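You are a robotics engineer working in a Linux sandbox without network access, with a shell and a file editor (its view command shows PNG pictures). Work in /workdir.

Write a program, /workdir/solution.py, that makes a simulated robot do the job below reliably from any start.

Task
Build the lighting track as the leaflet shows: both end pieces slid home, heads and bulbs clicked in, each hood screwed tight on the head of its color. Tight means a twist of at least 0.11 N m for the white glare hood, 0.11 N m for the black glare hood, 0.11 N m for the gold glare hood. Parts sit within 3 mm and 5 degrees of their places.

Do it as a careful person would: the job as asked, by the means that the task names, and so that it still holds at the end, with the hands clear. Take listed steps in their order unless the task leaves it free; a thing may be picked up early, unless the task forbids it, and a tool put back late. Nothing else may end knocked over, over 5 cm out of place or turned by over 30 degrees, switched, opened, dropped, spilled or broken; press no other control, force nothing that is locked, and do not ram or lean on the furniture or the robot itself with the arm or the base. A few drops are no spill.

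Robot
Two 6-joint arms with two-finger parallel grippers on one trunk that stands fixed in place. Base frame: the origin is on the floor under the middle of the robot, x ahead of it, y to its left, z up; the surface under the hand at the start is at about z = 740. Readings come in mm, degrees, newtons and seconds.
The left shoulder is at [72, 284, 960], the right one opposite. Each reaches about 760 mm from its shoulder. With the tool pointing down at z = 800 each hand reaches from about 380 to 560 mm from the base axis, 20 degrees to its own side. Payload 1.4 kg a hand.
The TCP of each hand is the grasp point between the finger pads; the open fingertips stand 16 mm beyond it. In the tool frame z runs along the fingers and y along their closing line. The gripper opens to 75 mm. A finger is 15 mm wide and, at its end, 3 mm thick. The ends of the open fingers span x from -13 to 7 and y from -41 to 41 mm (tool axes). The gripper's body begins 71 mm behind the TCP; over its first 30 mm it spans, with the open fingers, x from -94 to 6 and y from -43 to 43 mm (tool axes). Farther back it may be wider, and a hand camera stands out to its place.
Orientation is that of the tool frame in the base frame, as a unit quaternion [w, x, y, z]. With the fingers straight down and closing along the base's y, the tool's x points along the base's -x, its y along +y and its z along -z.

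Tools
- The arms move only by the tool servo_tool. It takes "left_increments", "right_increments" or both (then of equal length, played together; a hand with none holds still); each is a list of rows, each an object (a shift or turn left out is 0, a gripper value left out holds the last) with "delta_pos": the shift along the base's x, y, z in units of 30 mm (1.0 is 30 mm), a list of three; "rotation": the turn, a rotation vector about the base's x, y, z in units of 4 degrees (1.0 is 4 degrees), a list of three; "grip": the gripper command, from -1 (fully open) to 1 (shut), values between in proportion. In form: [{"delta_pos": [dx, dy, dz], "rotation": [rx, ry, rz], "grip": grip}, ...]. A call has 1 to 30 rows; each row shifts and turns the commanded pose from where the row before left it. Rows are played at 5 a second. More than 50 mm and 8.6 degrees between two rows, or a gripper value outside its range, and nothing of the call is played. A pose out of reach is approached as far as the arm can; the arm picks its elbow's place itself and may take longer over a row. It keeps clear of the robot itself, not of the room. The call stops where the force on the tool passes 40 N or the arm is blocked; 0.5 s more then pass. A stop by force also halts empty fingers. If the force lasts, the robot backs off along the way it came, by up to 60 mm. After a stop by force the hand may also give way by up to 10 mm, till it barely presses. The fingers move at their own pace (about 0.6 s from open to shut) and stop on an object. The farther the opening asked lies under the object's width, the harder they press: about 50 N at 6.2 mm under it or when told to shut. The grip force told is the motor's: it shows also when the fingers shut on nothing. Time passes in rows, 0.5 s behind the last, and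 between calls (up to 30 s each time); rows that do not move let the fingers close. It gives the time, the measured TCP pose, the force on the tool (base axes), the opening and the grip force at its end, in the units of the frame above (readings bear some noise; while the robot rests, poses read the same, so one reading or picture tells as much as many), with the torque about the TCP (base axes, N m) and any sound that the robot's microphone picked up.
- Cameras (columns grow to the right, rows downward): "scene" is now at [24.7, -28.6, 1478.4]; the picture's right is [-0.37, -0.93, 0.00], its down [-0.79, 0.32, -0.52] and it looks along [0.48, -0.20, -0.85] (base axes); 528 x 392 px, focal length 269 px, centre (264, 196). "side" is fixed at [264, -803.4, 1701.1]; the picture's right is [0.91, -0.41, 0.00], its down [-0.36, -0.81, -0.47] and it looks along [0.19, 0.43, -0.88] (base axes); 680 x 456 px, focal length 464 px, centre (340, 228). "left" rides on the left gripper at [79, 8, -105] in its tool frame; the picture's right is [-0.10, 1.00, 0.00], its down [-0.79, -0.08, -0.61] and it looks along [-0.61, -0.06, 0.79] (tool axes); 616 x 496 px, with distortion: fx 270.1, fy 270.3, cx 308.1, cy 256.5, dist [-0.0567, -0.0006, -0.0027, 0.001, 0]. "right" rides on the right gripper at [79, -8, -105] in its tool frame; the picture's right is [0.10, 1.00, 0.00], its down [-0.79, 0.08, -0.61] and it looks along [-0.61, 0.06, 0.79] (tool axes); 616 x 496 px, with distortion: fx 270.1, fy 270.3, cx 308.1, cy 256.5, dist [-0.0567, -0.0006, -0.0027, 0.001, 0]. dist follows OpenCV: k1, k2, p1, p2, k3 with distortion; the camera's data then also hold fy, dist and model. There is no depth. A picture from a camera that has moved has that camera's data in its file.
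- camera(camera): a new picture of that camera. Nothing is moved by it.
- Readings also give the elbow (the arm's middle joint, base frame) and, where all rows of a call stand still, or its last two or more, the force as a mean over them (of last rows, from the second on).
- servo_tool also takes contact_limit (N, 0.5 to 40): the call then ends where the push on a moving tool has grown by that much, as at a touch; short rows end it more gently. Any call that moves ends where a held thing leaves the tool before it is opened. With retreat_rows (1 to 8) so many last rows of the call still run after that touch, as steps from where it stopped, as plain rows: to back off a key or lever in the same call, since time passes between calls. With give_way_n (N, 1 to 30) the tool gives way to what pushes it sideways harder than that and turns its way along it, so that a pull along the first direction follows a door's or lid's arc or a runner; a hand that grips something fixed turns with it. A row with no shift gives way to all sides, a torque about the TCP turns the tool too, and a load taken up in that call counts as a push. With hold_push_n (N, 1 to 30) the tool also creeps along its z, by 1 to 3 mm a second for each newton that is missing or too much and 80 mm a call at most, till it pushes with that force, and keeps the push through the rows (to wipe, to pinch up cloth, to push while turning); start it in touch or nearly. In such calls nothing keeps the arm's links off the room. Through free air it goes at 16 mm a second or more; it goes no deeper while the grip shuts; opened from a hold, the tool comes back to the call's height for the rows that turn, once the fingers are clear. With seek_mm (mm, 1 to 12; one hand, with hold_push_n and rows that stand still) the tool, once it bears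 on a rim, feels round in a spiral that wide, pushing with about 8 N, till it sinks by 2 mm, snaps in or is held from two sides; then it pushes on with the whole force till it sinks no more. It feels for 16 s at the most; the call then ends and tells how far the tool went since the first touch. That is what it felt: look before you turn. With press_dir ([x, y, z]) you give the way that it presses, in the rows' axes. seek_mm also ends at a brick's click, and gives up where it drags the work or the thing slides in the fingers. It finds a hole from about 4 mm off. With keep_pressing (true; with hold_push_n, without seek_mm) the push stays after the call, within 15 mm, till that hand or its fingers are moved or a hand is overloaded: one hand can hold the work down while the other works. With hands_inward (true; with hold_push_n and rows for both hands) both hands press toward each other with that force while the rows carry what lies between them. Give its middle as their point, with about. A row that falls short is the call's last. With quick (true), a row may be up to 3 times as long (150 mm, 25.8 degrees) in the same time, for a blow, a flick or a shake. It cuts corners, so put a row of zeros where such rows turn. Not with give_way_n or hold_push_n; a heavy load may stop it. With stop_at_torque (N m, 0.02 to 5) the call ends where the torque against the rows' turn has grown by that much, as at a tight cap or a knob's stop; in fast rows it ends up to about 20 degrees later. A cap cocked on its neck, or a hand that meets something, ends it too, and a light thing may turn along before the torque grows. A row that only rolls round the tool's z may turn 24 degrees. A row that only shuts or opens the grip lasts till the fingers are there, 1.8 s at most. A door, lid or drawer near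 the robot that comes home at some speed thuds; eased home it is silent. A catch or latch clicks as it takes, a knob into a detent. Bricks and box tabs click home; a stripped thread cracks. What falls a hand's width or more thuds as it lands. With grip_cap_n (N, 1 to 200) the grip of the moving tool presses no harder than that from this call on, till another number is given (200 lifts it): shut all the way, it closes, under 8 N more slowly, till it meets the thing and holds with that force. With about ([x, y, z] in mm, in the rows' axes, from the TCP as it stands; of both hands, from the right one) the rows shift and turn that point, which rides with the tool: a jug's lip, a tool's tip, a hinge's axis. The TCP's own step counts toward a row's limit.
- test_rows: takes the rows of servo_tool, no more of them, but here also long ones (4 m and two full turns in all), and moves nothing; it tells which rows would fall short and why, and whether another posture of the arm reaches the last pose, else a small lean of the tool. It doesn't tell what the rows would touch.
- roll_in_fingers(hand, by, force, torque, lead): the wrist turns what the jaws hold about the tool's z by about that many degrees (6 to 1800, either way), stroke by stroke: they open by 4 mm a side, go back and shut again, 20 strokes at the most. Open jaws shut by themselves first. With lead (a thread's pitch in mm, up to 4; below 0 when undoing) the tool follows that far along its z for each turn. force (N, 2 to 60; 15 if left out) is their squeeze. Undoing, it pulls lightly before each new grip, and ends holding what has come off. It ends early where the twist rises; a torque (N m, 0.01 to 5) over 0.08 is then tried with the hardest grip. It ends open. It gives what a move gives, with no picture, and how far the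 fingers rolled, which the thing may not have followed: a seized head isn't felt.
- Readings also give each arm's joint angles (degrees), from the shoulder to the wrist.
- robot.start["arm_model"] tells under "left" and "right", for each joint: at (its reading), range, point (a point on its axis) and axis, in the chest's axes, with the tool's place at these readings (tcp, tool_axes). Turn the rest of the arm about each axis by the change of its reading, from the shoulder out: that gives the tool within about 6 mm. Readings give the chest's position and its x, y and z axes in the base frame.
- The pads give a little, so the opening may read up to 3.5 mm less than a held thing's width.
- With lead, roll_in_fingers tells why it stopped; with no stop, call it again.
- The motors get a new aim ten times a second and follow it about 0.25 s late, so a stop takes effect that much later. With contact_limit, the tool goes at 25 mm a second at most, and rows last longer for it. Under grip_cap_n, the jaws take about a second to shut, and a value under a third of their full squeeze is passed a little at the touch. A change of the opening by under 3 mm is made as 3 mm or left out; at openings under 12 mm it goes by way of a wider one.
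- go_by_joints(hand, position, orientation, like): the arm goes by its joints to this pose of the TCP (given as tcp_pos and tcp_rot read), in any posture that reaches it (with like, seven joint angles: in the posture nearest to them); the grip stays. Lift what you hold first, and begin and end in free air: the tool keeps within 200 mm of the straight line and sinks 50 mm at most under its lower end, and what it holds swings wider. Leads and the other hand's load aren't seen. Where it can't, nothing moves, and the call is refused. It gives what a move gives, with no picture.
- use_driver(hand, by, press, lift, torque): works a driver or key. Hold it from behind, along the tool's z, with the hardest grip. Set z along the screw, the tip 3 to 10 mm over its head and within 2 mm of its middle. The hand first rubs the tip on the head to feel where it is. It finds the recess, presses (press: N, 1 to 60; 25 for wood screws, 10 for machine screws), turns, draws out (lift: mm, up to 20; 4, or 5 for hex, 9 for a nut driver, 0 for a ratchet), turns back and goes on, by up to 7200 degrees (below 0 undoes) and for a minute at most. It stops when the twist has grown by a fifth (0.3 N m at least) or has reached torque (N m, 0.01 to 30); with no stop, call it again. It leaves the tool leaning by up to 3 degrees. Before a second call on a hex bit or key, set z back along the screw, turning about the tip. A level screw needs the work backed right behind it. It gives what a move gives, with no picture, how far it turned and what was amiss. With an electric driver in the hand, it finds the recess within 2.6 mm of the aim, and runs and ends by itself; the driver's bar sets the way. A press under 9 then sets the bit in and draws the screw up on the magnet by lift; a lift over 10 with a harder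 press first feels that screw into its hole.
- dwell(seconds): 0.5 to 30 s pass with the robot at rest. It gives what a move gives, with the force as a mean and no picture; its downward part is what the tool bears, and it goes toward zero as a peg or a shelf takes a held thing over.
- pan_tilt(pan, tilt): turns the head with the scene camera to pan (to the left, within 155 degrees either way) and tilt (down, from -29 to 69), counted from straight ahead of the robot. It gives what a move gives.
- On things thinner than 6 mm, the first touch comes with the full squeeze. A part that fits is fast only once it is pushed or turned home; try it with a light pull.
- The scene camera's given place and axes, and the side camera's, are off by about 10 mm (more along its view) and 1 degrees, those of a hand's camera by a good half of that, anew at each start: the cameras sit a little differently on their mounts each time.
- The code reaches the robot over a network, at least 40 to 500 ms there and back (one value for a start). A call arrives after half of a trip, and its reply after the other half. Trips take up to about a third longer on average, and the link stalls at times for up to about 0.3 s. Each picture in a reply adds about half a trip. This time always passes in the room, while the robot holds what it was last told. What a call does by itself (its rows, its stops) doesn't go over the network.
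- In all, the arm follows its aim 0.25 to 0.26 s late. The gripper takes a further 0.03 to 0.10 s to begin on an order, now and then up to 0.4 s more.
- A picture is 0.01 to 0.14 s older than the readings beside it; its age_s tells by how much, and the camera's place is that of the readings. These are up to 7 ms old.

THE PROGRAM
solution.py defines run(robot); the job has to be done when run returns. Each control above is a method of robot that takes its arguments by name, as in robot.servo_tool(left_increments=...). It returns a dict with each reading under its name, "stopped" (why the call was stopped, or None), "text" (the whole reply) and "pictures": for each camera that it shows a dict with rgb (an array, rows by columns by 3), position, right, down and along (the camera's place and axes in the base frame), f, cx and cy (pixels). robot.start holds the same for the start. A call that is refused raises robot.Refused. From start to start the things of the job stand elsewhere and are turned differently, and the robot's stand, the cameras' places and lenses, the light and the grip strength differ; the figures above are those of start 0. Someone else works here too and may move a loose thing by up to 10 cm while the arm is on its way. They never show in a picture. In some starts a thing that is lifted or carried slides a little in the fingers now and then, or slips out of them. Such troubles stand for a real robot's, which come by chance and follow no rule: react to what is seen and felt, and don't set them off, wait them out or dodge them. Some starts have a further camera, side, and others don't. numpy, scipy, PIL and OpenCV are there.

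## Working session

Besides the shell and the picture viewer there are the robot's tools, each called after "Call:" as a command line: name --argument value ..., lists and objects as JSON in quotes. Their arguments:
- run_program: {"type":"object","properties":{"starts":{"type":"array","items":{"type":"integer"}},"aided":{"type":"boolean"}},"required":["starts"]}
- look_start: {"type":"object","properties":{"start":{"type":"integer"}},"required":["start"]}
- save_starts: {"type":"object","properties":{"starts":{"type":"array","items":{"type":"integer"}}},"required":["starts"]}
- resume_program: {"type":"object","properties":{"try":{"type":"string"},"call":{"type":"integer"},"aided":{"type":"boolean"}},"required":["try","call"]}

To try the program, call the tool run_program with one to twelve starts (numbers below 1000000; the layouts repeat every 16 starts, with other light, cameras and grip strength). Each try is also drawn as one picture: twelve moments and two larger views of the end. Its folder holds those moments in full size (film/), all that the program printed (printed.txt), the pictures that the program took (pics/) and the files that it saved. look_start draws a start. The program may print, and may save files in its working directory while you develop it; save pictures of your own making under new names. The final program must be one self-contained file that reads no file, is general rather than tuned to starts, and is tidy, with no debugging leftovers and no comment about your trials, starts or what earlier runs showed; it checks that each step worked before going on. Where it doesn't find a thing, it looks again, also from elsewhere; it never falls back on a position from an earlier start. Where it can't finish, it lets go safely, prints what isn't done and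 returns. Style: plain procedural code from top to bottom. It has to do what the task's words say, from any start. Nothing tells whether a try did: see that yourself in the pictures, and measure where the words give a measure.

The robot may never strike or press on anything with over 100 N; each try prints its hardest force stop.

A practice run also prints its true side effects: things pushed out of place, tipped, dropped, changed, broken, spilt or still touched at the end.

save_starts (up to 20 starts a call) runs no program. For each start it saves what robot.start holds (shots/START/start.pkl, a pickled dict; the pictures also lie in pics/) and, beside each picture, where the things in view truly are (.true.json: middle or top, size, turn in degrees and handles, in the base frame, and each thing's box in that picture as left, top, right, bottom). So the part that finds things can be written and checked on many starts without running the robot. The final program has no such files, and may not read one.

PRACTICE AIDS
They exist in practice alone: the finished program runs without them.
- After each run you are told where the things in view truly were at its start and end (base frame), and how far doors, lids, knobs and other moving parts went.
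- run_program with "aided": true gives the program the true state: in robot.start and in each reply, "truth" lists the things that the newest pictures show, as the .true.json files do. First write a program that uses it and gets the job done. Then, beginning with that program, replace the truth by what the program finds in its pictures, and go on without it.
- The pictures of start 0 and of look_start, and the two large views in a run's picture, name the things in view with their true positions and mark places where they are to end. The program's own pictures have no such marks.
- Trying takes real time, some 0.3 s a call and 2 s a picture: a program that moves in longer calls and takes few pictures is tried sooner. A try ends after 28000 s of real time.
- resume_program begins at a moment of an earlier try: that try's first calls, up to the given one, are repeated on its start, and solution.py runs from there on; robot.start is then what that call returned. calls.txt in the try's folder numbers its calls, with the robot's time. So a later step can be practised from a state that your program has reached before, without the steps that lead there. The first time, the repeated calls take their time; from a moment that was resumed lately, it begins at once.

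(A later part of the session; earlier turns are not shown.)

```bash
cd /workdir; cat src/s01_geometry.py src/s02_shapes.py
```

```text
"""Builds the lighting track: both end pieces, three heads, three bulbs and three hoods.

Lengths are in mm and angles in degrees. Poses are 4x4 matrices, often stacked.
The work frame has the table top at z = TABLE and is tied to the track. Each arm is
calibrated against the track through its own camera before anything is touched.
"""
import cv2
import numpy as np
from scipy import fft
from scipy.optimize import least_squares
from scipy.spatial import ConvexHull
from scipy.spatial.transform import Rotation

TABLE = 740.0
HANDS = ('left', 'right')
SIDE = {'left': 1, 'right': -1}
COLOURS = ('white', 'black', 'gold')   # order of the heads from the left, as in the leaflet
RANDOM = np.random.default_rng(0)


# ---------------------------------------------------------------- poses

def shift(x, y, z):
    x, y, z = np.broadcast_arrays(x, y, z)
    T = np.zeros(x.shape + (4, 4)) + np.eye(4)
    T[..., :3, 3] = np.stack([x, y, z], -1)
    return T


def offset(v):
    return shift(*np.moveaxis(np.asarray(v, float), -1, 0))


def turn(axis, angle):
    a = np.radians(angle)
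    i, j = (axis + 1) % 3, (axis + 2) % 3
    T = np.zeros(np.shape(a) + (4, 4)) + np.eye(4)
    T[..., i, i] = T[..., j, j] = np.cos(a)
    T[..., j, i] = np.sin(a)
    T[..., i, j] = -np.sin(a)
    return T


def rx(angle):
    return turn(0, angle)


def ry(angle):
    return turn(1, angle)


def rz(angle):
    return turn(2, angle)


def pose(R, p):
    T = offset(p)
    T[..., :3, :3] = R
    return T


def place(T):
    return T[..., :3, 3]


def inverse(T):
    R = np.swapaxes(T[..., :3, :3], -1, -2)
    return pose(R, -(R @ place(T)[..., None])[..., 0])


def apply(T, points):
    points = np.asarray(points, float)
    if points.ndim == 1:
        return T[..., :3, :3] @ points + place(T)
    return points @ np.swapaxes(T[..., :3, :3], -1, -2) + place(T)[..., None, :]


def length(v):
    return np.linalg.norm(v, axis=-1)


def unit(v):
    v = np.asarray(v, float)
    return v / np.maximum(length(v), 1e-12)[..., None]


def nudged(T, step):
    """T shifted by step[:3] and turned about its own origin by the rotation vector step[3:]."""
    step = np.asarray(step, float)
    R = Rotation.from_rotvec(np.radians(step[..., 3:]).reshape(-1, 3)).as_matrix().reshape(step.shape[:-1] + (3, 3))
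    return pose(R @ T[..., :3, :3], place(T) + step[..., :3])


def turned_about(point, rotation):
    """The motion that turns by a rotation vector about a point."""
    rotation = np.asarray(rotation, float)
    return nudged(offset(point), np.concatenate([0 * rotation, rotation], -1)) @ offset(np.negative(point))


def between(A, B):
    """The step that nudges A onto B."""
    R = B[..., :3, :3] @ np.swapaxes(A[..., :3, :3], -1, -2)
    vector = Rotation.from_matrix(R.reshape(-1, 3, 3)).as_rotvec().reshape(R.shape[:-2] + (3,))
    return np.concatenate([place(B) - place(A), np.degrees(vector)], -1)


def angle_between(a, b):
    return np.degrees(np.arccos(np.clip((unit(a) * unit(b)).sum(-1), -1, 1)))


def grid(*axes):
    """All combinations of the given values, as one flat array for each axis."""
    return [a.ravel() for a in np.meshgrid(*axes, indexing='ij')]


DOWN = ry(180)   # fingers straight down, closing along y


# ---------------------------------------------------------------- arm kinematics

JOINT_LOW = np.array([-148, -88, 20, -88, 2, -118.0])
JOINT_HIGH = np.array([173, 118, 175, 88, 178, 118.0])
UPPER_ARM, FOREARM, CRANK = 264.0, np.hypot(245, 60), np.degrees(np.arctan2(60, 245))
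WRIST_TO_TOOL = shift(-44, 0, -166.3) @ DOWN
SAG = np.array([0, 0.04, 0.1, 0.3, 1.0, 3.0])   # usual give of the joints, degrees per N m


def shoulder(hand):
    return np.array([60, 300 * SIDE[hand], 960.0])


def arm_frames(hand, q):
    """The frames of the six joints and of the tool."""
    s, q = SIDE[hand], np.moveaxis(q, -1, 0)
    frames = [offset(shoulder(hand)) @ rz(-s * q[0])]
    for link in (shift(20, 0, 0) @ ry(q[1]), shift(0, 0, UPPER_ARM) @ ry(q[2] - 90), shift(245, 0, 60) @ ry(q[3] - 90),
                 shift(0, 0, -74) @ rx(s * (q[4] - 90)), rz(s * q[5]), WRIST_TO_TOOL):
        frames.append(frames[-1] @ link)
    return frames


def nominal_tool(hand, q):
    return arm_frames(hand, q)[-1]


def stretch(elbow):
    """The distance from the shoulder's joint to the wrist's at this angle of the elbow."""
    return np.sqrt(UPPER_ARM ** 2 + FOREARM ** 2 + 2 * UPPER_ARM * FOREARM * np.cos(np.radians(elbow - CRANK)))


def nominal_joints(hand, T):
    """Joint angles for a tool pose; each millimetre out of reach takes the elbow a degree below its range."""
    s, W = SIDE[hand], T @ inverse(WRIST_TO_TOOL)
    w = place(W) - shoulder(hand)
    swing = np.degrees(np.arctan2(w[..., 1], w[..., 0]))
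    M = rz(-swing) @ W
    pitch = np.arctan2(M[..., 0, 2], M[..., 2, 2])
    out = np.hypot(w[..., 0], w[..., 1]) - 20 + 74 * np.sin(pitch)
    up = w[..., 2] + 74 * np.cos(pitch)
    reach = np.minimum(np.hypot(out, up), stretch(JOINT_LOW[2]))
    bend = np.arccos(np.clip((reach ** 2 - UPPER_ARM ** 2 - FOREARM ** 2) / (2 * UPPER_ARM * FOREARM), -1, 1))
    upper = np.degrees(np.arctan2(out, up) - np.arctan2(FOREARM * np.sin(bend), UPPER_ARM + FOREARM * np.cos(bend)))
    elbow = np.degrees(bend) + CRANK
    return np.stack([-s * swing, upper, elbow + reach - np.hypot(out, up), np.degrees(pitch) + 180 - upper - elbow,
                     90 + s * np.degrees(np.arcsin(np.clip(-M[..., 1, 2], -1, 1))),
                     s * np.degrees(np.arctan2(M[..., 1, 0], M[..., 1, 1]))], -1)


def joint_axes(hand, frames):
    s = SIDE[hand]
    return [sign * frame[..., :3, axis] for frame, axis, sign in zip(frames, (2, 1, 1, 1, 0, 2), (-s, 1, 1, 1, s, s))]


def gravity_torques(hand, q):
    frames = arm_frames(hand, q)
    p = [place(f) for f in frames]
    masses = [(1.3, (p[1] + p[2]) / 2, 1), (1.0, (p[2] + p[3]) / 2, 2), (0.45, (p[3] + p[4]) / 2, 3),
              (0.4, p[4], 4), (0.7, apply(frames[6], [-38, 0, -95]), 5)]
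    torques = []
    for j, axis in enumerate(joint_axes(hand, frames)):
        moment = sum(9.81e-3 * kg * (centre - p[j]) for kg, centre, last in masses if last >= j)
        torques.append(moment[..., 0] * axis[..., 1] - moment[..., 1] * axis[..., 0])
    return np.stack(torques, -1)


def joint_torques(hand, q, force):
    """The joints' torques (N m) that make the tool bear on something with this force (N)."""
    frames = arm_frames(hand, q)
    return np.stack([(np.cross(place(frames[6]) - place(frame), force) * axis).sum(-1) / 1000
                     for frame, axis in zip(frames, joint_axes(hand, frames))], -1)


# An arm's errors: its base (0:6), its joints' zeros (6:12), their give (12:18) and its camera's mount (18:24).

def arm_base(hand, errors):
    T = offset(shoulder(hand))
    return nudged(T, errors[..., :6]) @ inverse(T)


def true_tool(hand, q, errors):
    bent = q + errors[..., 6:12] + (SAG + errors[..., 12:18]) * gravity_torques(hand, q)
    return arm_base(hand, errors) @ nominal_tool(hand, bent)


def true_joints(hand, T, errors):
    """The joint readings at which the tool truly stands at T."""
    q = nominal_joints(hand, inverse(arm_base(hand, errors)) @ T) - errors[6:12]
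    return q - (SAG + errors[12:18]) * gravity_torques(hand, within_limits(q))


def camera_mount(hand, errors):
    s = SIDE[hand]
    axes = [[-0.0975 * s, -0.7885, -0.6073], [0.9952, -0.0772 * s, -0.0595 * s], [0, -0.6102, 0.7922]]
    return nudged(pose(Rotation.from_matrix(axes).as_matrix(), [78.9, 8 * s, -104.5]), errors[..., 18:24])


def joint_margin(q):
    """How far the joints are from their limits; a nearly stretched elbow counts by the reach that is left."""
    reach_left = stretch(JOINT_LOW[2]) - stretch(np.maximum(q[..., 2], JOINT_LOW[2]))
    return np.minimum(np.minimum(q - JOINT_LOW, JOINT_HIGH - q).min(-1), reach_left / 1.2)


def within_limits(q, margin=0.5):
    return np.clip(q, JOINT_LOW + margin, JOINT_HIGH - margin)


# ---------------------------------------------------------------- shapes
# A model is a list of convex solids and flat marks. Each row of its edges holds a point,
# the edge's direction, the normals of the two faces that meet there, and their rounding.

EDGE_STEP = 3.0
UP = (0, 0, 1.0)


def line_edge(a, b, n1, n2, rounding=0.0, step=EDGE_STEP):
    a, b = np.asarray(a, float), np.asarray(b, float)
    count = max(2, int(length(b - a) / step))
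    t = (np.arange(count)[:, None] + 0.5) / count
    return np.hstack([a + t * (b - a), np.tile(np.r_[unit(b - a), n1, n2, rounding], (count, 1))])


def ring_edge(r, z, n1, n2, x=0.0):
    a = np.linspace(0, 2 * np.pi, max(8, int(2 * np.pi * r / EDGE_STEP)), endpoint=False)
    c, s, one = np.cos(a), np.sin(a), np.ones(len(a))
    return np.c_[x + r * c, r * s, z * one, -s, c, 0 * one,
                 n1[0] * c, n1[0] * s, n1[1] * one, n2[0] * c, n2[0] * s, n2[1] * one, 0 * one]


def box(x0, x1, y0, y1, z0, z1, tone, rounding=0.0, step=EDGE_STEP):
    ends = np.array([[x0, y0, z0], [x1, y1, z1]], float)
    core = ends + [[rounding], [-rounding]]
    edges = []
    for k, u, v in zip(*grid((0, 1, 2), (0, 1), (0, 1))):
        i, j = (k + 1) % 3, (k + 2) % 3
        line = core.copy()
        line[:, i], line[:, j] = core[u, i], core[v, j]
        edges.append(line_edge(*line, np.eye(3)[i] * (2 * u - 1), np.eye(3)[j] * (2 * v - 1), rounding, step))
    planes = np.c_[np.vstack([-np.eye(3), np.eye(3)]), np.r_[-ends[0], ends[1]] - 0.4 * rounding]
    return dict(edges=np.vstack(edges), hull=np.stack(grid(*ends.T), -1), planes=planes, cones=[], tone=tone)


def lathe(profile, tone):
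    """A convex solid turned about z; the profile lists (radius, z) from the bottom up."""
    p = np.array(profile, float)
    d = np.diff(p, axis=0)
    normals = np.vstack([[0, -1], unit(np.c_[d[:, 1], -d[:, 0]]), [0, 1]])
    a = np.arange(16) * np.pi / 8
    c, s = np.cos(a), np.sin(a)
    planes = [np.c_[n[0] * c, n[0] * s, n[1] + 0 * c, 0.98 * n[0] * r + n[1] * z + 0 * c]
              for (r, z), n in zip(p, normals[1:-1])]
    return dict(edges=np.vstack([ring_edge(r, z, normals[i], normals[i + 1]) for i, (r, z) in enumerate(p)]),
                hull=np.vstack([np.c_[r * c, r * s, z + 0 * c] for r, z in p]),
                planes=np.vstack(planes + [[0, 0, -1, -p[0, 1]], [0, 0, 1, p[-1, 1]]]),
                cones=[np.r_[p[i], p[i + 1], normals[i + 1]] for i in range(len(d))], tone=tone)


def wedge(corners, tone='black'):
    return dict(edges=np.zeros((0, 13)), hull=np.array(corners, float), cones=[], tone=tone,
                planes=np.unique(ConvexHull(corners).equations.round(6), axis=0) * [1, 1, 1, -1])


def faceted(corners, tone):
    """A wedge whose edges show."""
    solid = wedge(corners, tone)
    planes, corners = solid['planes'], solid['hull']
    on = abs(corners @ planes[:, :3].T - planes[:, 3]) < 1e-3
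    edges = [line_edge(*corners[on[:, i] & on[:, j]], planes[i, :3], planes[j, :3])
             for i in range(len(planes)) for j in range(i) if (on[:, i] & on[:, j]).sum() == 2]
    return {**solid, 'edges': np.vstack(edges)}


def slot_mark(x, y, half_x, half_y, z, tone):
    c = np.array([(x + i * half_x, y + j * half_y, z) for i, j in ((-1, -1), (1, -1), (1, 1), (-1, 1))])
    sides = [line_edge(c[i - 1], c[i], UP, UP, step=min(EDGE_STEP, length(c[i] - c[i - 1]) / 8.5)) for i in range(4)]
    return dict(edges=np.vstack(sides), facing=1, tone=tone)


def disc_mark(r, z, tone, x=0.0, facing=1):
    return dict(edges=ring_edge(r, z, (0, facing), (0, facing), x), facing=facing, tone=tone)


def model(solids, marks=()):
    hull = np.vstack([s['hull'] for s in solids])
    return dict(solids=solids, marks=marks, hull=hull, radius=length(hull).max(),
                edges=np.vstack([s['edges'] for s in [*solids, *marks]]),
                cones=np.array([c for s in solids for c in s['cones']]).reshape(-1, 6),
                planes=np.vstack([s['planes'] for s in solids]),
                first=np.cumsum([0] + [len(s['planes']) for s in solids[:-1]]))


TRACK_TOP, BOARD_TOP, TRACK_HALF, SLOT_PITCH = 32.0, 12.0, 190.0, 110.0


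def tongue(root, tip):
    """An end piece's tongue, which is bevelled at its tip."""
    sections = ((root, 0), (tip - 1.7 * np.sign(tip), 0), (tip, 1.5))
    return faceted([(x, a * (14.1 - less), b * (6.1 - less) - 3) for x, less in sections for a in (1, -1) for b in (-1, 1)], 'white')


def make_model(kind, colour='white'):
    if kind == 'track':
        return model([box(-37.5, 37.5, -280, 280, 0, BOARD_TOP, 'wood', step=6),
                      box(-18, 18, -TRACK_HALF, TRACK_HALF, BOARD_TOP, TRACK_TOP, 'white', step=6)],
                     [slot_mark(0, k * SLOT_PITCH, 6.9, 25.3, TRACK_TOP, 'black') for k in (-1, 0, 1)])
    if kind == 'head block':
        return model([box(-140, 140, -30, 30, -11, 11, 'wood', step=6)],
                     [slot_mark(95 * k, 0, 26.35, 7.25, 11, 'any') for k in (-1, 0, 1)])
    if kind == 'bulb block':
        return model([box(-105, 105, -27.5, 27.5, -11, 11, 'wood', step=6)],
                     [disc_mark(10.4, 11, 'any', 80 * k) for k in (-1, 0, 1)])
    if kind == 'leaflet':
        stand = [(x, y, z) for x in (-208, 208) for y, z in ((-146, -3), (146, -3), (-63, -173))]
        return model([box(-210, 210, -148, 148, -2, 0, 'white', step=8), wedge(stand, 'white')])
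    if kind == 'feed':
        return model([box(-36, 20.2, -18, 18, -13, 13, 'white', 2), tongue(20.2, 36)],
                     [disc_mark(8.9, 13.2, 'any', -15.6), disc_mark(3, 13.3, 'any', 8.1)])
    if kind == 'cap':
        return model([box(-3.1, 19, -18, 18, -13, 13, 'white', 2), tongue(-3.1, -19)])
    if kind == 'head':
        return model([box(-25, 25, -5.85, 5.85, -44.5, -34, 'black'), box(-31, 31, -16.1, 16.1, -34, -13.6, colour, 2),
                      lathe([(7, -13.6), (7, 3.9)], colour), lathe([(24.8, 3.9), (29, 7.9), (29, 36.1)], colour),
                      lathe([(24.9, 36.1), (24.9, 44.5)], colour)], [disc_mark(22.8, 44.5, 'any' if colour == 'white' else colour)])
    if kind == 'bulb':
        return model([lathe([(8.8, -25.5), (10.1, -24.1), (10.1, -11.3)], 'white'),
                      lathe([(10.1, -11.3), (22.6, 6.4), (22.6, 10.4)], 'white'), lathe([(25, 10.4), (25, 24.6)], 'white')],
                     [disc_mark(22.5, 25.4, 'white'), disc_mark(6.9, 25.6, 'gold')])
    return model([lathe([(29, -23), (29, 23)], colour)], [disc_mark(22.2, 23, 'any'), disc_mark(25, -23, 'any', facing=-1)])


def gripper_model(width):
    """The fingers and the gripper's body, in the tool frame."""
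    solids = [box(-94, 9, -width / 2 - 28, width / 2 + 28, -200, -56, 'black', step=200)]
    tip = [(6.6, 0, 16), (6.6, 2.6, 16), (-5, 0, 16), (-5, 2.6, 16)]
    knee = [(6.6, 0, -13), (6.6, 7.8, -13), (-29, 0, -13), (-29, 7.8, -13)]
    root = [(7, 0, -57), (7, 26, -57), (-70, 0, -57), (-70, 26, -57)]
    for s in (1, -1):
        solids += [wedge((np.array(c) + [0, width / 2, 0]) * [1, s, 1]) for c in (tip + knee, knee + root)]
    return model(solids)


def gap(shape, points):
    """How far points (in the model's frame) lie outside the model; never more than the true distance."""
    beyond = points.astype(np.float32) @ shape['planes'][:, :3].T.astype(np.float32) - shape['planes'][:, 3].astype(np.float32)
    return np.maximum.reduceat(beyond, shape['first'], axis=-1).min(-1)


def hidden(shape, eye, points, grow=0.0):
    """Which points the model hides from the eye, all in the model's frame."""
    distance, normals = length(points - eye), shape['planes'][:, :3]
    slope = unit(points - eye) @ normals.T
    slope[abs(slope) < 1e-9] = 1e-9
    t = (shape['planes'][:, 3] + grow - normals @ eye) / slope
    enter = np.maximum.reduceat(np.where(slope < 0, t, 0), shape['first'], axis=1)
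    leave = np.minimum.reduceat(np.where(slope > 0, t, 1e9), shape['first'], axis=1)
    return (enter + 1 < np.minimum(leave, distance[:, None])).any(1)


def outline(shape, eye):
    """Points and directions of the edges and contours that face the eye, in the model's frame."""
    e = shape['edges']
    n1, n2, ray = e[:, 6:9], e[:, 9:12], unit(eye - e[:, :3])
    a, b = (n1 * ray).sum(1), (n2 * ray).sum(1)
    out = unit(np.where(((a > 0) != (b > 0))[:, None], n1 * abs(b)[:, None] + n2 * abs(a)[:, None], n1 + n2))
    rows = [np.c_[e[:, :3] + out * e[:, 12:], e[:, 3:6]][np.maximum(a, b) > 0.08]]
    for r0, z0, r1, z1, nr, nz in shape['cones']:
        cosine = (r0 - nz * (eye[2] - z0) / nr) / max(np.hypot(eye[0], eye[1]), 1e-6)
        if abs(cosine) < 0.97:
            for bearing in np.arctan2(eye[1], eye[0]) + np.array([1, -1]) * np.arccos(cosine):
                u = np.array([np.cos(bearing), np.sin(bearing), 0])
                rows.append(line_edge(r0 * u + [0, 0, z0], r1 * u + [0, 0, z1], UP, UP)[:, :6])
    rows = np.vstack(rows)
    return rows[:, :3], rows[:, 3:]
```

```bash
cd /workdir; cat src/s03_vision.py src/s04_calibration.py
```

```text
# ---------------------------------------------------------------- pictures
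# A thing is a dict with its name, kind, colour, model and pose T (None while it is not found).

THINGS = {}
TABLE_COLOUR = {}   # for each camera
TONES = ('white', 'black', 'gold', 'wood', 'table')


def known_things(*left_out):
    return [t for t in THINGS.values() if t['T'] is not None and not any(t is o for o in left_out)]


def project(view, points):
    """Pixels and depths of points."""
    X = (np.asarray(points, float) - place(view['T'])) @ view['T'][:3, :3]
    return view['centre'] + view['f'] * X[..., :2] / np.maximum(X[..., 2:], 1), X[..., 2]


def ray(view, pixels):
    xy = (np.asarray(pixels, float) - view['centre']) / view['f']
    return unit(np.concatenate([xy, np.ones(xy.shape[:-1] + (1,))], -1) @ view['T'][:3, :3].T)


def on_level(view, pixels, z):
    r = ray(view, pixels)
    return place(view['T']) + r * ((z - view['T'][2, 3]) / np.minimum(r[..., 2], -0.01))[..., None]


def sample(image, pixels):
    h, w = image.shape[:2]
    u = np.clip(np.round(pixels), 0, [w - 1, h - 1]).astype(int)
    return image[u[..., 1], u[..., 0]]


def in_sight(view, points):
    pixels, depth = project(view, points)
    return (depth > 20) & sample(view['clear'], pixels)


def ramp(x, low, high):
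    return np.clip(2 * (x - low) / (high - low) - 1, -1, 1)


def sort_tones(view):
    """How well each pixel suits each tone, from -100 to 100; colours count against the table's."""
    image = cv2.GaussianBlur(view['rgb'].astype(np.float32), (0, 0), 0.9) + 3
    colour = np.log(np.dstack([image[..., 0] / image[..., 1], image[..., 1] / image[..., 2], image.mean(2)]))
    if view['camera'] not in TABLE_COLOUR:
        spots = np.stack(grid(np.arange(220, 800, 8), np.arange(-700, 700, 8), TABLE), -1)
        seen = sample(colour, project(view, spots[in_sight(view, spots)])[0])
        ruddy = seen[:, 0] - seen[:, 1]
        TABLE_COLOUR[view['camera']] = np.median(seen[ruddy > np.percentile(ruddy, 85) - 0.12], 0).astype(np.float32)
    red, yellow, light = np.moveaxis(colour - TABLE_COLOUR[view['camera']], -1, 0)
    plain = ramp(yellow, 0.2, 0.13)
    grey = np.minimum(ramp(red, -0.08, -0.16), plain)
    tones = [np.minimum(grey, ramp(light, -0.8, -0.3)),
             np.maximum(np.minimum(grey, ramp(light, 0, -0.4)), np.minimum(ramp(light, -0.9, -1.4), ramp(yellow, 0.5, 0.3))),
             ramp(yellow, 0.42, 0.62),
             np.minimum(ramp(yellow, 0.09, 0.16), ramp(yellow, 0.65, 0.5)),
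             np.minimum(np.minimum(-grey, plain), ramp(light, -1.4, -0.9))]
    view['tones'] = {name: (100 * t).astype(np.int8) for name, t in zip(TONES, tones)}


def make_view(picture, camera):
    """A picture without lens distortion, with the camera's pose as the robot gives it."""
    rgb, f = np.ascontiguousarray(picture['rgb']), picture['f']
    centre = np.array([picture['cx'], picture['cy']]) - 0.5
    inside = np.ones(rgb.shape[:2], np.uint8)
    if picture.get('dist') is not None:
        lens = np.array([[f, 0, centre[0]], [0, picture['fy'], centre[1]], [0, 0, 1]])
        centre = centre + [30, 25]
        straight = np.array([[f, 0, centre[0]], [0, f, centre[1]], [0, 0, 1]])
        maps = cv2.initUndistortRectifyMap(lens, np.array(picture['dist'], float), None, straight,
                                           (rgb.shape[1] + 60, rgb.shape[0] + 50), cv2.CV_32FC1)
        rgb = cv2.remap(rgb, *maps, cv2.INTER_CUBIC, borderMode=cv2.BORDER_REPLICATE)
        inside = cv2.remap(inside, *maps, cv2.INTER_NEAREST)
    inside = cv2.erode(inside, np.ones((7, 7), np.uint8), borderValue=0) > 0
    axes = Rotation.from_matrix(np.c_[picture['right'], picture['down'], picture['along']]).as_matrix()
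    return dict(camera=camera, rgb=rgb, f=f, centre=centre, inside=inside, clear=inside, T=pose(axes, picture['position']))


def polygon(view, corners):
    """The picture of a convex body, cut off close to the camera; None if it lies behind."""
    pixels, depth = project(view, corners)
    depth = depth - 12
    if depth.min() > 0:
        return pixels
    if depth.max() <= 0:
        return None
    i, j = grid(np.nonzero(depth > 0)[0], np.nonzero(depth <= 0)[0])
    cuts = corners[i] + (corners[j] - corners[i]) * (depth[i] / (depth[i] - depth[j]))[:, None]
    return project(view, np.vstack([corners[depth > 0], cuts]))[0]


def paint(canvas, view, shape, T, inks, origin=0.0, scale=1.0):
    """Paints a model's solids from back to front, each tone with its ink."""
    eye = (place(view['T']) - place(T)) @ T[:3, :3]
    solids = sorted(shape['solids'], key=lambda s: -abs((s['hull'][0, 2] + s['hull'][-1, 2]) / 2 - eye[2]))
    patches = [(s['hull'], s['tone']) for s in solids]
    patches += [(m['edges'][:, :3], m['tone']) for m in shape['marks'] if m['facing'] * (eye[2] - m['edges'][0, 2]) > 0]
    for corners, tone in patches:
        pixels = polygon(view, apply(T, corners))
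        if pixels is not None:
            points = np.round(((pixels - origin + 0.5) * scale - 0.5) * 16).astype(np.int32)
            cv2.fillConvexPoly(canvas, cv2.convexHull(points), inks[tone], cv2.LINE_8, 4)


def mask_gripper(view):
    covered = np.zeros(view['inside'].shape, np.uint8)
    paint(covered, view, gripper_model(view['width']), view['tool'], {'black': 1})
    view['clear'] = view['inside'] & (cv2.dilate(covered, np.ones((7, 7), np.uint8)) == 0)


def evidence(view, others):
    """For each tone, how far each pixel speaks for a thing of that tone that is not one of the others."""
    explained = np.zeros(view['clear'].shape, bool)
    for tone in TONES[:4]:
        inks = {t: int(t in (tone, 'any') or (t, tone) == ('white', 'black')) for t in (*TONES, 'any')}
        covered = np.zeros(explained.shape, np.uint8)
        for other in others:
            if any(inks[s['tone']] for s in other['model']['solids']):
                paint(covered, view, other['model'], other['T'], inks)
        explained |= (cv2.dilate(covered, np.ones((5, 5), np.uint8)) > 0) & (view['tones'][tone] > -30)
    return {tone: np.where(explained, np.float32(-0.15), view['tones'][tone] * np.float32(0.01)) * view['clear']
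            for tone in TONES[:4]}


def match(view, maps, shape, poses, reach, detail=45):
    """Swings each pose about the camera by up to reach pixels to suit the picture; gives them best first, with scores."""
    tones = sorted({s['tone'] for s in [*shape['solids'], *shape['marks']]} - {'any'})
    inks = {t: tuple(float(t == name) for name in tones) for t in (*tones, 'any')}
    size = np.array(view['clear'].shape[::-1])
    pixels = project(view, apply(poses, shape['hull']))[0].reshape(-1, 2)
    low, high = np.clip(pixels.min(0) - 1, -reach, size), np.clip(pixels.max(0) + 1, 0, size + reach)
    step = max(1, int(round((high - low).max() / detail)))
    slide, low = int(np.ceil(reach / step)), np.floor(low).astype(int)
    cells = np.maximum(np.ceil((high - low) / step).astype(int), 2)
    move = np.float32([[1, 0, slide * step - low[0]], [0, 1, slide * step - low[1]]])
    field = np.dstack([cv2.resize(cv2.warpAffine(maps[t], move, tuple((cells + 2 * slide) * step), flags=cv2.INTER_NEAREST),
                                  tuple(cells + 2 * slide), interpolation=cv2.INTER_AREA) for t in tones])
    found, scores = [], []
    for T in poses:
        canvas = np.zeros((2 * cells[1], 2 * cells[0], len(tones)), np.float32)
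        paint(canvas, view, shape, T, inks, low, 2 / step)
        table = cv2.matchTemplate(field, cv2.resize(canvas, tuple(cells), interpolation=cv2.INTER_AREA), cv2.TM_CCORR)
        _, score, _, where = cv2.minMaxLoc(table)
        middle = (low + high) / 2
        target = middle + (np.array(where) - slide) * step
        eye = offset(place(view['T']))
        swing = np.degrees(np.cross(ray(view, middle), ray(view, target)))
        found.append(nudged(eye, np.r_[0, 0, 0, swing]) @ inverse(eye) @ T)
        scores.append(score * step ** 2)
    order = np.argsort(scores)[::-1]
    return np.array(found)[order], np.array(scores)[order]


def edge_points(view, points, directions):
    """Pixels and picture normals of edge points; those seen end-on are left out."""
    pixels, depth = project(view, points)
    along = project(view, points + 0.5 * directions)[0] - pixels
    keep = length(along) * depth / view['f'] > 0.12
    return dict(X=points[keep], pixels=pixels[keep], depth=depth[keep], normal=unit(along[keep])[:, ::-1] * [1, -1])


def visible_edges(view, shape, T, others):
    eye = apply(inverse(T), place(view['T']))
    points, directions = outline(shape, eye)
    X = apply(T, points)
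    keep = np.nonzero(in_sight(view, X))[0]
    if len(keep):
        keep = keep[~hidden(shape, eye, points[keep])]
    for other in others:
        back = inverse(other['T'])
        sight = place(other['T']) - place(view['T'])
        aside = length(np.cross(sight, unit(place(T) - place(view['T']))))
        if len(keep) and aside < other['model']['radius'] + shape['radius']:
            keep = keep[~hidden(other['model'], apply(back, place(view['T'])), apply(back, X[keep]), 0.3)]
    return edge_points(view, X[keep], directions[keep] @ T[:3, :3].T)


def search_edges(view, edges, reach):
    """For each edge point, the way in pixels to the likeliest edge across it, and that edge's weight."""
    if 'smooth' not in view:
        view['smooth'] = cv2.GaussianBlur(view['rgb'].astype(np.float32), (0, 0), 0.7)
    steps = np.arange(-np.ceil(reach) - 2, np.ceil(reach) + 2.1, 0.5)
    normal = edges['normal']
    profile = 0
    for aside in (-1.3, 0, 1.3):
        line = (edges['pixels'] + aside * normal[:, ::-1] * [-1, 1])[:, None] + steps[:, None] * normal[:, None]
        profile = profile + cv2.remap(view['smooth'], line.astype(np.float32), None, cv2.INTER_LINEAR,
                                      borderMode=cv2.BORDER_REPLICATE) / 3
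    slope = length(profile[:, 2:] - profile[:, :-2])
    steps, middle = steps[2:-2], slope[:, 1:-1]
    strength = middle * np.clip(np.sqrt(90 / (profile[:, 2:-2].mean(2) + 10)), 0.8, 1.6)
    peak = (middle >= slope[:, :-2]) & (middle > slope[:, 2:]) & (strength > 3.5)
    score = peak * np.minimum(strength, 25) ** 0.7 * np.exp(-0.5 * (steps / (0.6 * reach)) ** 2)
    i, j = np.arange(len(score)), score.argmax(1)
    a, b, c = slope[i, j], slope[i, j + 1], slope[i, j + 2]
    weight = (score[i, j] > 0) * np.clip(strength[i, j] / 14, 0, 1) ** 2
    return np.where(weight > 0, steps[j] + 0.25 * (a - c) / np.minimum(a - 2 * b + c, -1e-6), 0), weight


def edge_equations(view, edges, reach, origin):
    """Normal equations for a nudge about origin that lays the edges on the picture's, and how many lie on it now."""
    if not len(edges['X']):
        return np.zeros((6, 6)), np.zeros(6), np.zeros(3)
    miss, weight = search_edges(view, edges, reach)
    off = abs(miss) / np.maximum(0.9, 0.8 * view['f'] / edges['depth'])
    hits = np.array([np.sqrt(weight) @ (off < 1), len(miss), np.sqrt(weight) @ np.exp(-3 * off ** 2)])
    weight = weight / (1 + (miss / (0.25 * reach + 0.1)) ** 2) ** 2 * np.minimum(1, view['f'] / edges['depth'])
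    xy, normal = (edges['pixels'] - view['centre']) / view['f'], edges['normal']
    pull = (np.c_[normal, -(normal * xy).sum(1)] * (view['f'] / edges['depth'])[:, None]) @ view['T'][:3, :3].T
    J = np.c_[pull, np.radians(np.cross(edges['X'] - origin, pull))]
    return J.T @ (J * weight[:, None]), J.T @ (weight * miss), hits


def fit_edges(view, shape, T, prior, stiffness, others, reaches=(6, 4, 3, 2, 2)):
    """Lays the model's edges on the picture, held towards the prior pose with the given 6x6 stiffness."""
    for reach in reaches:
        H, b, hits = edge_equations(view, visible_edges(view, shape, T, others), reach, place(T))
        T = nudged(T, np.linalg.solve(H + stiffness, b - stiffness @ between(prior, T)))
    return dict(T=T, info=H, support=hits[0] / max(hits[1], 1), closeness=hits[2] / max(hits[1], 1), count=hits[1])


def fit_jointly(views, shape, T, stiffness, others, reaches=(7, 5, 3, 2, 2)):
    """Like fit_edges for several views, each of which may see the thing a little off, as its camera's pose is."""
    slack, prior, local = spring(1.5, 1.5, 1.5, 0.4, 0.4, 0.4), T, [T] * len(views)
    for reach in reaches:
        terms = [edge_equations(v, visible_edges(v, shape, L, others), reach, place(L)) for v, L in zip(views, local)]
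        H, b, hits = (np.array(column) for column in zip(*terms))
        b = b[..., None] + H @ between(T, np.array(local))[..., None]
        give = np.linalg.inv(H + slack)
        info = (slack @ give @ H).sum(0)
        step = np.linalg.solve(info + stiffness, (slack @ give @ b).sum(0)[:, 0] - stiffness @ between(prior, T))
        local = nudged(T, (give @ (b + slack @ step[:, None]))[..., 0])
        T = nudged(T, step)
    return dict(T=T, info=info, local=local, support=hits[:, 0].sum() / max(hits[:, 1].sum(), 1), count=hits[:, 1].sum())


def spring(*spreads):
    """Stiffness for given spreads: three in mm, then three in degrees."""
    return np.diag(1 / np.square(spreads, dtype=float))


def agreement(view, maps, shape, T):
    """The summed evidence under the model's picture, and the number of pixels that tell."""
    inks = {t: i + 1 for i, t in enumerate(TONES[:4])}
    canvas = np.zeros(view['clear'].shape, np.uint8)
    paint(canvas, view, shape, T, {**inks, 'any': 0})
    values = np.concatenate([maps[t][canvas == inks[t]] for t in inks])
    return np.array([values.sum(), (abs(values) > 0.2).sum(), len(values)])


# ---------------------------------------------------------------- calibration

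ERROR_SPREAD = np.r_[20, 20, 10, 1.5, 1.5, 2, [3.0] * 6, 0.4 * SAG + 1e-3, [5.0] * 3, [0.35] * 3]
ARM = {h: dict(errors=np.zeros(24), covariance=np.diag(ERROR_SPREAD ** 2), sightings=[], fingers=None) for h in HANDS}
FINGER_EDGES = ([(6.5, 2.93, 13), (6.45, 7.45, -12), (6.6, 10.09, -19), (6.75, 23.6, -52)],
                [(-6.5, 0.1, 13), (-19.3, 0.1, -2), (-47.6, 2.06, -33)])


def true_camera(hand, q, errors):
    return true_tool(hand, q, errors) @ camera_mount(hand, errors)


def pose_view(view):
    """Gives a hand's view the pose that the arm's calibration tells."""
    hand = view['camera']
    view['tool'] = true_tool(hand, view['q'], ARM[hand]['errors'])
    view['T'] = view['tool'] @ camera_mount(hand, ARM[hand]['errors'])
    mask_gripper(view)


def fit_fingers(view):
    """Finds where the camera sits on the hand from the outline of the open fingers."""
    hand = view['camera']
    lines = [(line_edge(a, b, UP, UP, step=2), s, s * (1 - 2 * k)) for k, edge in enumerate(FINGER_EDGES)
             for a, b in zip(edge, edge[1:]) for s in (1, -1)]
    points = np.vstack([(e[:, :3] + [0, view['width'] / 2, 0]) * [1, s, 1] for e, s, _ in lines])
    directions = np.vstack([e[:, 3:6] * [1, s, 1] * outward for e, s, outward in lines])
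    nominal = camera_mount(hand, np.zeros(24))
    local = {**view, 'T': nominal}
    red = cv2.GaussianBlur(np.log(view['rgb'][..., 0] + np.float32(10)), (0, 0), 1.4)
    rise = np.dstack([cv2.Sobel(red, -1, 1, 0), cv2.Sobel(red, -1, 0, 1)]) / 8
    edges = edge_points(local, points[::2], directions[::2])
    moves = np.stack(grid(*[np.arange(-14, 14.1, 1.0)] * 3), -1)
    contrast = (sample(rise, project(local, edges['X'] - moves[:, None])[0]) * edges['normal']).sum(-1)
    local['T'] = offset(moves[np.clip(contrast, 0, 0.08).mean(1).argmax()]) @ nominal
    stiffness = spring(*ERROR_SPREAD[18:])
    for reach in (4, 3, 2, 2, 1.5):
        H, b, hits = edge_equations(local, edge_points(local, points, directions), reach, place(local['T']))
        local['T'] = nudged(local['T'], np.linalg.solve(H + stiffness, -b - stiffness @ between(nominal, local['T'])))
    best = ARM[hand]['fingers']
    if hits[0] / hits[1] > (best['support'] if best else 0.5):
        ARM[hand]['fingers'] = dict(support=hits[0] / hits[1], step=between(nominal, local['T']),
                                    weight=whitener(H, [0.25] * 3 + [0.05] * 3))


def whitener(info, floor):
    """Weights for a pose measured with the given information, and never better than the floor."""
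    covariance = np.linalg.inv(info + 1e-6 * np.eye(6)) + np.diag(np.square(floor))
    return np.linalg.inv(np.linalg.cholesky(covariance))


def solve_arm(hand):
    arm, track = ARM[hand], THINGS['track']['T']

    def misfit(errors):
        terms = [errors / ERROR_SPREAD]
        if arm['fingers']:
            terms.append(arm['fingers']['weight'] @ (errors[18:] - arm['fingers']['step']))
        if arm['sightings']:
            q, camera, seen, weight = (np.array(column) for column in zip(*arm['sightings']))
            expected = camera @ inverse(true_camera(hand, q, errors)) @ track
            terms.append((weight @ between(seen, expected)[..., None]).ravel())
        return np.concatenate(terms)

    result = least_squares(misfit, arm['errors'], x_scale=ERROR_SPREAD, loss='soft_l1', f_scale=3)
    arm['errors'], arm['covariance'] = result.x, np.linalg.inv(result.jac.T @ result.jac)


def camera_spread(hand, q):
    """Covariance of the camera's pose at the joint angles q, as the calibration stands."""
    arm = ARM[hand]
    moved = true_camera(hand, q[..., None, :], arm['errors'] + np.diag(ERROR_SPREAD) * 0.01)
    J = between(true_camera(hand, q, arm['errors'])[..., None, :, :], moved) / (0.01 * ERROR_SPREAD[:, None])
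    return np.swapaxes(J, -1, -2) @ arm['covariance'] @ J + np.diag([0.5] * 3 + [0.02] * 3)


def sight_track(view):
    """Finds the track in a hand's view and adds that to the arm's calibration."""
    hand, track = view['camera'], THINGS['track']
    spread = camera_spread(hand, view['q'])
    cameras = nudged(view['T'], RANDOM.multivariate_normal(np.zeros(6), 1.5 * spread, 60))
    poses = view['T'] @ inverse(cameras) @ track['T']
    middles = project(view, place(poses))[0]
    reach = min(3 * middles.std(0).max() + 4, 70)
    maps = evidence(view, [])
    for shrink in (0.5, 0.25, 0.12):
        best = match(view, maps, track['model'], poses, reach, detail=110)[0][:4]
        cameras = nudged(view['T'], RANDOM.multivariate_normal(np.zeros(6), shrink ** 2 * spread, (12, 4)))
        poses, reach = np.concatenate([best, (view['T'] @ inverse(cameras) @ best).reshape(-1, 4, 4)]), reach * 0.5 + 2
    fits = [fit_edges(view, track['model'], T, T, spring(15, 15, 15, 3, 3, 3), [], (8, 6, 4, 3, 2, 2)) for T in best]
    fit = max(fits, key=lambda f: f['support'])
    if fit['support'] > 0.5 and fit['count'] > 120:
        ARM[hand]['sightings'].append((view['q'], view['T'], fit['T'], whitener(0.3 * fit['info'], [0.7] * 3 + [0.1] * 3)))
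        solve_arm(hand)
        pose_view(view)
        return True
    return False


def find_track(view):
    """Finds the track on its board in the head camera's picture."""
    track = THINGS['track']
    x, y = np.meshgrid(np.arange(150, 900, 5.0), np.arange(-900, 900, 5.0))
    pixels = project(view, np.dstack([x, y, 0 * x + TABLE + 20]))[0].astype(np.float32)
    maps = evidence(view, [])
    above = np.dstack([cv2.remap(m, pixels, None, cv2.INTER_LINEAR)
                       for m in (maps['wood'], np.maximum(maps['white'], maps['black']), view['tones']['table'] * np.float32(0.01))])
    candidates = []
    for yaw in range(-45, 46, 3):
        u, v = np.meshgrid(np.arange(-300, 301, 5.0), np.arange(-300, 301, 5.0))
        local = abs(apply(rz(-yaw), np.dstack([u, v, 0 * u])))
        rail, board, margin = ((local[..., 0] < a) & (local[..., 1] < b) for a, b in ((18, TRACK_HALF), (37.5, 280), (52, 295)))
        kernel = np.dstack([board & ~rail, 2 * rail, margin & ~board]).astype(np.float32)
        score = sum(cv2.filter2D(above[..., k], -1, kernel[..., k], borderType=cv2.BORDER_CONSTANT) for k in range(3))
        i = np.unravel_index(score.argmax(), score.shape)
        candidates.append((score[i] / kernel.sum(), x[i], y[i], yaw))
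    score, x, y, yaw = max(candidates)
    if score < 0.25:
        return False
    T = shift(x, y, TABLE) @ rz(yaw)
    track['T'] = fit_edges(view, track['model'], T, T, spring(8, 8, 0.01, 0.01, 0.01, 2), [], (2, 2, 1.5))['T']
    return True
```

```bash
cd /workdir; cat src/s05_motion.py
```

```text
# ---------------------------------------------------------------- clearance

OPEN = 75.0
FAR = 40.0   # clearances are not told apart beyond this
CHEST = model([box(-250, 175, -430, 430, TABLE, 868, 'black', step=200)])
HAND_POINTS = {}


def hand_points(hand, width):
    """Points on the fingers and balls round the rest of the hand: rows of x, y, z, radius in the tool frame."""
    key = (hand, round(width))
    if key not in HAND_POINTS:
        rows = []
        for z in (16, 8, 0, -10, -20, -32, -45, -58):
            back = np.interp(z, (-58, 13, 16), (-72, -6.5, -5))
            thick = np.interp(z, (-58, -13, 16), (27, 7.7, 2.6))
            for x in np.linspace(back, 6.6, int((6.6 - back) / 11) + 2):
                rows += [(x, s * (width / 2 + y), z, 0) for s in (1, -1) for y in (0, thick)]
        rows += [(x, s * (width / 2 + y), -58, 3) for x in (-81, -70) for s in (1, -1) for y in (3, 26)]
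        half = max(36, width / 2 + 18)
        rows += [(x, y, -76, 11) for x in np.linspace(-85, -2, 6) for y in np.linspace(-half, half, 7)]
        rows += [(-44, 0, z, 34) for z in (-105, -135, -165, -195)]
        rows += [(x, 4 * SIDE[hand], -114, 10) for x in (0, 15, 30, 45, 60)]
        HAND_POINTS[key] = np.array(rows)
    camera = apply(camera_mount(hand, ARM[hand]['errors']), np.stack(grid((-15, 0, 15), (-9, 0, 9), (-3, -19)), -1))
    return np.vstack([HAND_POINTS[key], np.pad(camera, ((0, 0), (0, 1)), constant_values=5)]).astype(np.float32)


def skin(shape):
    """Points all over a model, as rows of x, y, z, 0."""
    if 'skin' not in shape:
        rows = [shape['edges'][::3, :3]]
        a = np.arange(16) * np.pi / 8
        for r0, z0, r1, z1, _, _ in shape['cones']:
            rows += [np.c_[r * np.cos(a), r * np.sin(a), z + 0 * a] for r, z in np.linspace((r0, z0), (r1, z1), 4)[1:-1]]
        shape['skin'] = np.pad(np.vstack(rows), ((0, 0), (0, 1))).astype(np.float32)
    return shape['skin']


def room(poses, balls, obstacles, floor=TABLE):
    """For each pose, the least clearance of the balls that ride on it from the floor and from the obstacles."""
    points, radii = balls[:, :3], balls[:, 3]
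    least = np.minimum((poses[:, 2, :3] @ points.T - radii).min(1) + poses[:, 2, 3] - floor, FAR)
    extent = (length(points) + radii).max()
    for obstacle in obstacles:
        hull, local = obstacle['model']['hull'], inverse(obstacle['T']) @ poses
        middle, half = (hull.max(0) + hull.min(0)) / 2, (hull.max(0) - hull.min(0)) / 2
        near = np.nonzero((least > -15) & (length(np.maximum(abs(place(local) - middle) - half, 0)) < extent + FAR))[0]
        for first in range(0, len(near), 500):
            rows = near[first:first + 500]
            X = apply(local[rows], points)
            i, j = np.nonzero((abs(X - middle) - half).max(-1) - radii < least[rows, None])
            if len(i):
                np.minimum.at(least, rows[i], gap(obstacle['model'], X[i, j]) - radii[j])
    return least


def obstacles_for(hand, *left_out):
    return known_things(*left_out) + [dict(model=CHEST, T=arm_base(hand, ARM[hand]['errors']))]


def arm_room(hand, q):
    """For each row of joint angles, the clearance of the hand, its load and the wrist: from things, and from the cruising level."""
    arm = ARM[hand]
    balls, load = hand_points(hand, width_of(hand)), arm['load']
    if load:
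        carried = skin(load['model']).copy()
        carried[:, :3] = apply(arm['hold'], carried[:, :3])
        balls = np.vstack([balls, carried])
    bodies = [(true_tool(hand, q, arm['errors']), balls),
              (arm_base(hand, arm['errors']) @ arm_frames(hand, q)[3], np.array([[0, 0, 0, 45.0], [0, 0, -60, 40]]))]
    return np.min([[room(*body, obstacles_for(hand, load)), room(*body, [], CRUISE)] for body in bodies], 0).T


# ---------------------------------------------------------------- moving

ROBOT = {}
FRICTION = np.array([0.08, 0.22, 0.12, 0.5, 0.55, 0.45])   # how far each joint trails its aim
STIFFNESS = np.array([5.3, 5.3, 5.2, 0.215, 0.195, 0.17])   # N m for each degree that it is held behind its aim
MOST_LAG = 19.5       # a joint that is held farther behind counts as blocked
CRUISE = TABLE + 62   # journeys pass above every loose part


class Setback(Exception):
    """A step did not work out and has to be planned anew."""


def command(name, **arguments):
    try:
        reply = getattr(ROBOT['robot'], name)(**arguments)
    except ROBOT['robot'].Refused as refusal:
        raise Setback(f'{name} was refused: {refusal}') from None
    if 'left_tcp_pos' in reply:
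        ROBOT['reading'] = reply
    return reply


def joints_of(hand):
    """The joint angles, worked out from the tool's reading, which is the finer one."""
    reading = ROBOT['reading']
    w, x, y, z = reading[hand + '_tcp_rot']
    told = np.delete(np.array(reading[hand + '_joint angles'], float), 2)
    q = nominal_joints(hand, pose(Rotation.from_quat([x, y, z, w]).as_matrix(), reading[hand + '_tcp_pos']))
    return q if abs(q - told).max() < 0.5 else told


def width_of(hand):
    return float(ROBOT['reading'][hand + '_width'])


def tool_of(hand):
    return true_tool(hand, joints_of(hand), ARM[hand]['errors'])


def joints_for(hand, T):
    return true_joints(hand, T, ARM[hand]['errors'])


def reachable(hand, T):
    """Joint angles within their limits that give the pose, or all but give it."""
    q = within_limits(joints_for(hand, T))
    if length(place(true_tool(hand, q, ARM[hand]['errors'])) - place(T)).max() > 8:
        raise Setback('a pose is out of reach')
    return q


def rows_for(poses):
    steps = between(poses[:-1], poses[1:])
    return [{'delta_pos': (s[:3] / 30).tolist(), 'rotation': (s[3:] / 4).tolist()} for s in steps]


def send(hand, aims, rest=1, **options):
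    """Takes the joints' aims through the given rows. Gives the last reply."""
    arm = ARM[hand]
    aims = np.vstack([joints_of(hand) + arm['lag'], within_limits(np.vstack([aims] + [aims[-1]] * rest))])
    rows = rows_for(nominal_tool(hand, aims))
    for first in range(0, len(rows), 30):
        reply = command('servo_tool', **{hand + '_increments': rows[first:first + 30]}, **options)
        arm['heard'] += str(reply.get('heard') or '')
        if reply['stopped']:
            break
    arm['lag'] = np.zeros(6) if reply['stopped'] else aims[-1] - joints_of(hand)
    check_load(hand)
    return reply


def check_load(hand):
    """Makes sure that the fingers still stand apart by what they took."""
    arm = ARM[hand]
    thing = arm['load']
    if thing and width_of(hand) < 0.6 * arm['span']:
        thing['T'] = tool_of(hand) @ arm['hold']
        arm.update(load=None, hold=None)
        lose(thing)
        raise Setback(f'the {thing["name"]} slipped out of the fingers')


def play(hand, path, rest=1, **options):
    """Follows rows of joint angles through free air, aiming ahead by the joints' friction."""
    lag, aims = ARM[hand]['lag'], []
    for step, target in zip(np.diff(np.vstack([joints_of(hand), path]), axis=0), path):
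        change = np.where(abs(step) > 0.004, np.sign(step) * FRICTION, np.clip(lag, -FRICTION, FRICTION)) - lag
        lag = lag + np.sign(change) * np.minimum(abs(change), np.maximum(0.55 * FRICTION, 0.3 * abs(change)))
        aims.append(target + lag)
    reply = send(hand, aims, rest, **options)
    ARM[hand]['lag'] = np.clip(ARM[hand]['lag'], -FRICTION, FRICTION)
    return reply


def paced(hand, waypoints, pace):
    """Rows along a line through joint waypoints, eased in and out, at up to pace mm a row."""
    dense = np.vstack([waypoints[:1]] + [np.linspace(a, b, 13)[1:] for a, b in zip(waypoints, waypoints[1:])])
    poses = nominal_tool(hand, dense)
    steps = between(poses[:-1], poses[1:])
    effort = np.r_[0, np.cumsum(np.maximum(length(steps[:, :3]), 5.6 * length(steps[:, 3:])) + 1e-9)]
    count = int(np.ceil(effort[-1] / pace)) + 3
    speeds = np.minimum(np.minimum(np.arange(count) + 1, np.arange(count, 0, -1) * 0.6), 2)
    speeds = speeds if speeds.max() / speeds.sum() * effort[-1] <= pace * 1.1 else np.ones(count)
    marks = np.cumsum(speeds) / speeds.sum() * effort[-1]
    return np.stack([np.interp(marks, effort, column) for column in dense.T], -1)


def line_to(hand, T):
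    """Joint waypoints of the straight way from where the tool is to T."""
    start = tool_of(hand)
    step = between(start, T)
    count = int(max(length(step[:3]) / 15, length(step[3:]) / 4)) + 2
    return np.vstack([joints_of(hand), reachable(hand, nudged(start, np.linspace(0, 1, count)[1:, None] * step))])


def move_straight(hand, T, pace=20.0, **options):
    return play(hand, paced(hand, line_to(hand, T), pace), **options)


def settle(hand, T, tolerance=1.0):
    """Trims the tool onto T."""
    for _ in range(4):
        miss = between(tool_of(hand), T)
        if length(miss[:3]) < tolerance and length(miss[3:]) < 0.6 * tolerance:
            return
        force = ROBOT['reading'][hand + '_contact_force']
        if force[2] > 15 or length(force) > 24:
            raise Setback('the hand has met something')
        move_straight(hand, T, 5)


def pressing_aim(hand, T, force):
    """Joint aims beyond the pose T, at which the tool stands at T if it meets this force."""
    q = reachable(hand, T)
    torques = joint_torques(hand, q, force)
    torques /= max(abs(torques / STIFFNESS).max() / MOST_LAG, 1)
    return q + torques * (1 / STIFFNESS + SAG + ARM[hand]['errors'][12:18])


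def bear(hand, T, force, rows=4):
    """Lets the tool bear on the work at T with this force (N), without its soft wrist turning aside."""
    start, aim = joints_of(hand) + ARM[hand]['lag'], pressing_aim(hand, T, force)
    step = between(nominal_tool(hand, start), nominal_tool(hand, aim))
    rows = max(rows, int(length(step[:3]) / 20) + 1, int(length(step[3:]) / 4) + 1)
    return send(hand, np.linspace(start, aim, rows + 1)[1:])


def bear_along(hand, poses, force):
    """Like bear for a row of poses from the present one on, aiming ahead by the joints' friction."""
    aims = np.array([pressing_aim(hand, T, force) for T in poses])
    return send(hand, aims[1:] + FRICTION * np.clip(np.diff(aims, axis=0) / 0.3, -1, 1))


def loaded_tool(hand):
    """The tool's pose, allowing for how the joints give under what it bears on."""
    arm = ARM[hand]
    torques = STIFFNESS * (arm['lag'] - np.clip(arm['lag'], -FRICTION, FRICTION))
    return true_tool(hand, joints_of(hand) - (SAG + arm['errors'][12:18]) * torques, arm['errors'])


def route(hand, goal):
    """Joint waypoints to the goal that keep the hand and its load clear, or None."""
    start = joints_of(hand)
    ends = arm_room(hand, np.array([start, goal])) - [2, 5]

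    def spare(waypoints, slope):
        dense = np.vstack([np.linspace(a, b, int(abs(b - a).max() / 2.5) + 2) for a, b in zip(waypoints, waypoints[1:])])
        tips = place(nominal_tool(hand, dense))
        wanted = np.minimum(ends[0] + slope * length(tips - tips[0])[:, None], ends[1] + slope * length(tips - tips[-1])[:, None])
        return (arm_room(hand, dense) - np.minimum(wanted, 22)).min()

    def raised(q, height):
        T = true_tool(hand, q, ARM[hand]['errors'])
        inward = unit((shoulder(hand) - place(T)) * [1, 1, 0])
        options = joints_for(hand, offset(np.array([0, 0, height]) + np.arange(0, 1.6, 0.3)[:, None] * height * inward) @ T)
        return within_limits(options[np.argmax(np.minimum(joint_margin(options), 3))], 3)

    tries = [[start, goal]]
    for height in (30, 60, 100, 150):
        first, middle, last = (raised(q, height) for q in (start, (start + goal) / 2, goal))
        tries += [[start, *vias, goal] for vias in ([middle], [first], [last], [first, last])]
    for height in (40, 90) * 20:
        via = raised(within_limits((start + goal) / 2 + RANDOM.normal(0, 18, 6), 8), 100)
        tries.append([start, raised(start, height), via, raised(goal, height), goal])
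    for slope in (0.15, 0.03, 0):
        for waypoints in map(np.array, tries):
            if spare(waypoints, slope) >= 0:
                return waypoints
    return None


def travel(hand, goal):
    """Takes the hand to the joint angles by a clear way, with the other hand parked."""
    other = HANDS[hand == 'left']
    if not ARM[other]['parked'] and not ARM[hand].get('parking'):
        park(other)
    ARM[hand]['parked'] = False
    for _ in range(3):
        waypoints = route(hand, goal)
        if waypoints is None:
            raise Setback('no clear way')
        reply = play(hand, paced(hand, waypoints, 30 if ARM[hand]['load'] else 40), rest=2)
        if ARM[hand]['load'] and reply['stopped']:
            raise Setback(f'stopped on the way: {reply["stopped"]}')
        if abs(joints_of(hand) - goal).max() < 2.5:
            return
    raise Setback('the arm does not get there')


def park(hand):
    """Swings the arm out to its own side, clear of the other arm and of the head camera's sight."""
    ARM[hand]['parking'] = True
    try:
        travel(hand, nominal_joints(hand, shift(150, 580 * SIDE[hand], 1010) @ rz(72 * SIDE[hand]) @ DOWN))
    finally:
        ARM[hand]['parking'] = False
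    ARM[hand]['parked'] = True


def set_grip(hand, width):
    grip = float(np.clip(1 - 2 * width / OPEN, -1, 1))
    command('servo_tool', **{hand + '_increments': [{'grip': grip}]})


def look(hand):
    view = make_view(command('camera', camera=hand)['pictures'][hand], hand)
    view.update(q=joints_of(hand), width=width_of(hand))
    pose_view(view)
    sort_tones(view)
    return view


def look_from_head(pan=0):
    command('pan_tilt', pan=pan, tilt=55)
    view = make_view(command('camera', camera='scene')['pictures']['scene'], 'scene')
    covered = np.zeros(view['inside'].shape, np.uint8)
    paint(covered, view, CHEST, np.eye(4), {'black': 1})
    view['clear'] = view['inside'] & (covered == 0)
    sort_tones(view)
    return view
```

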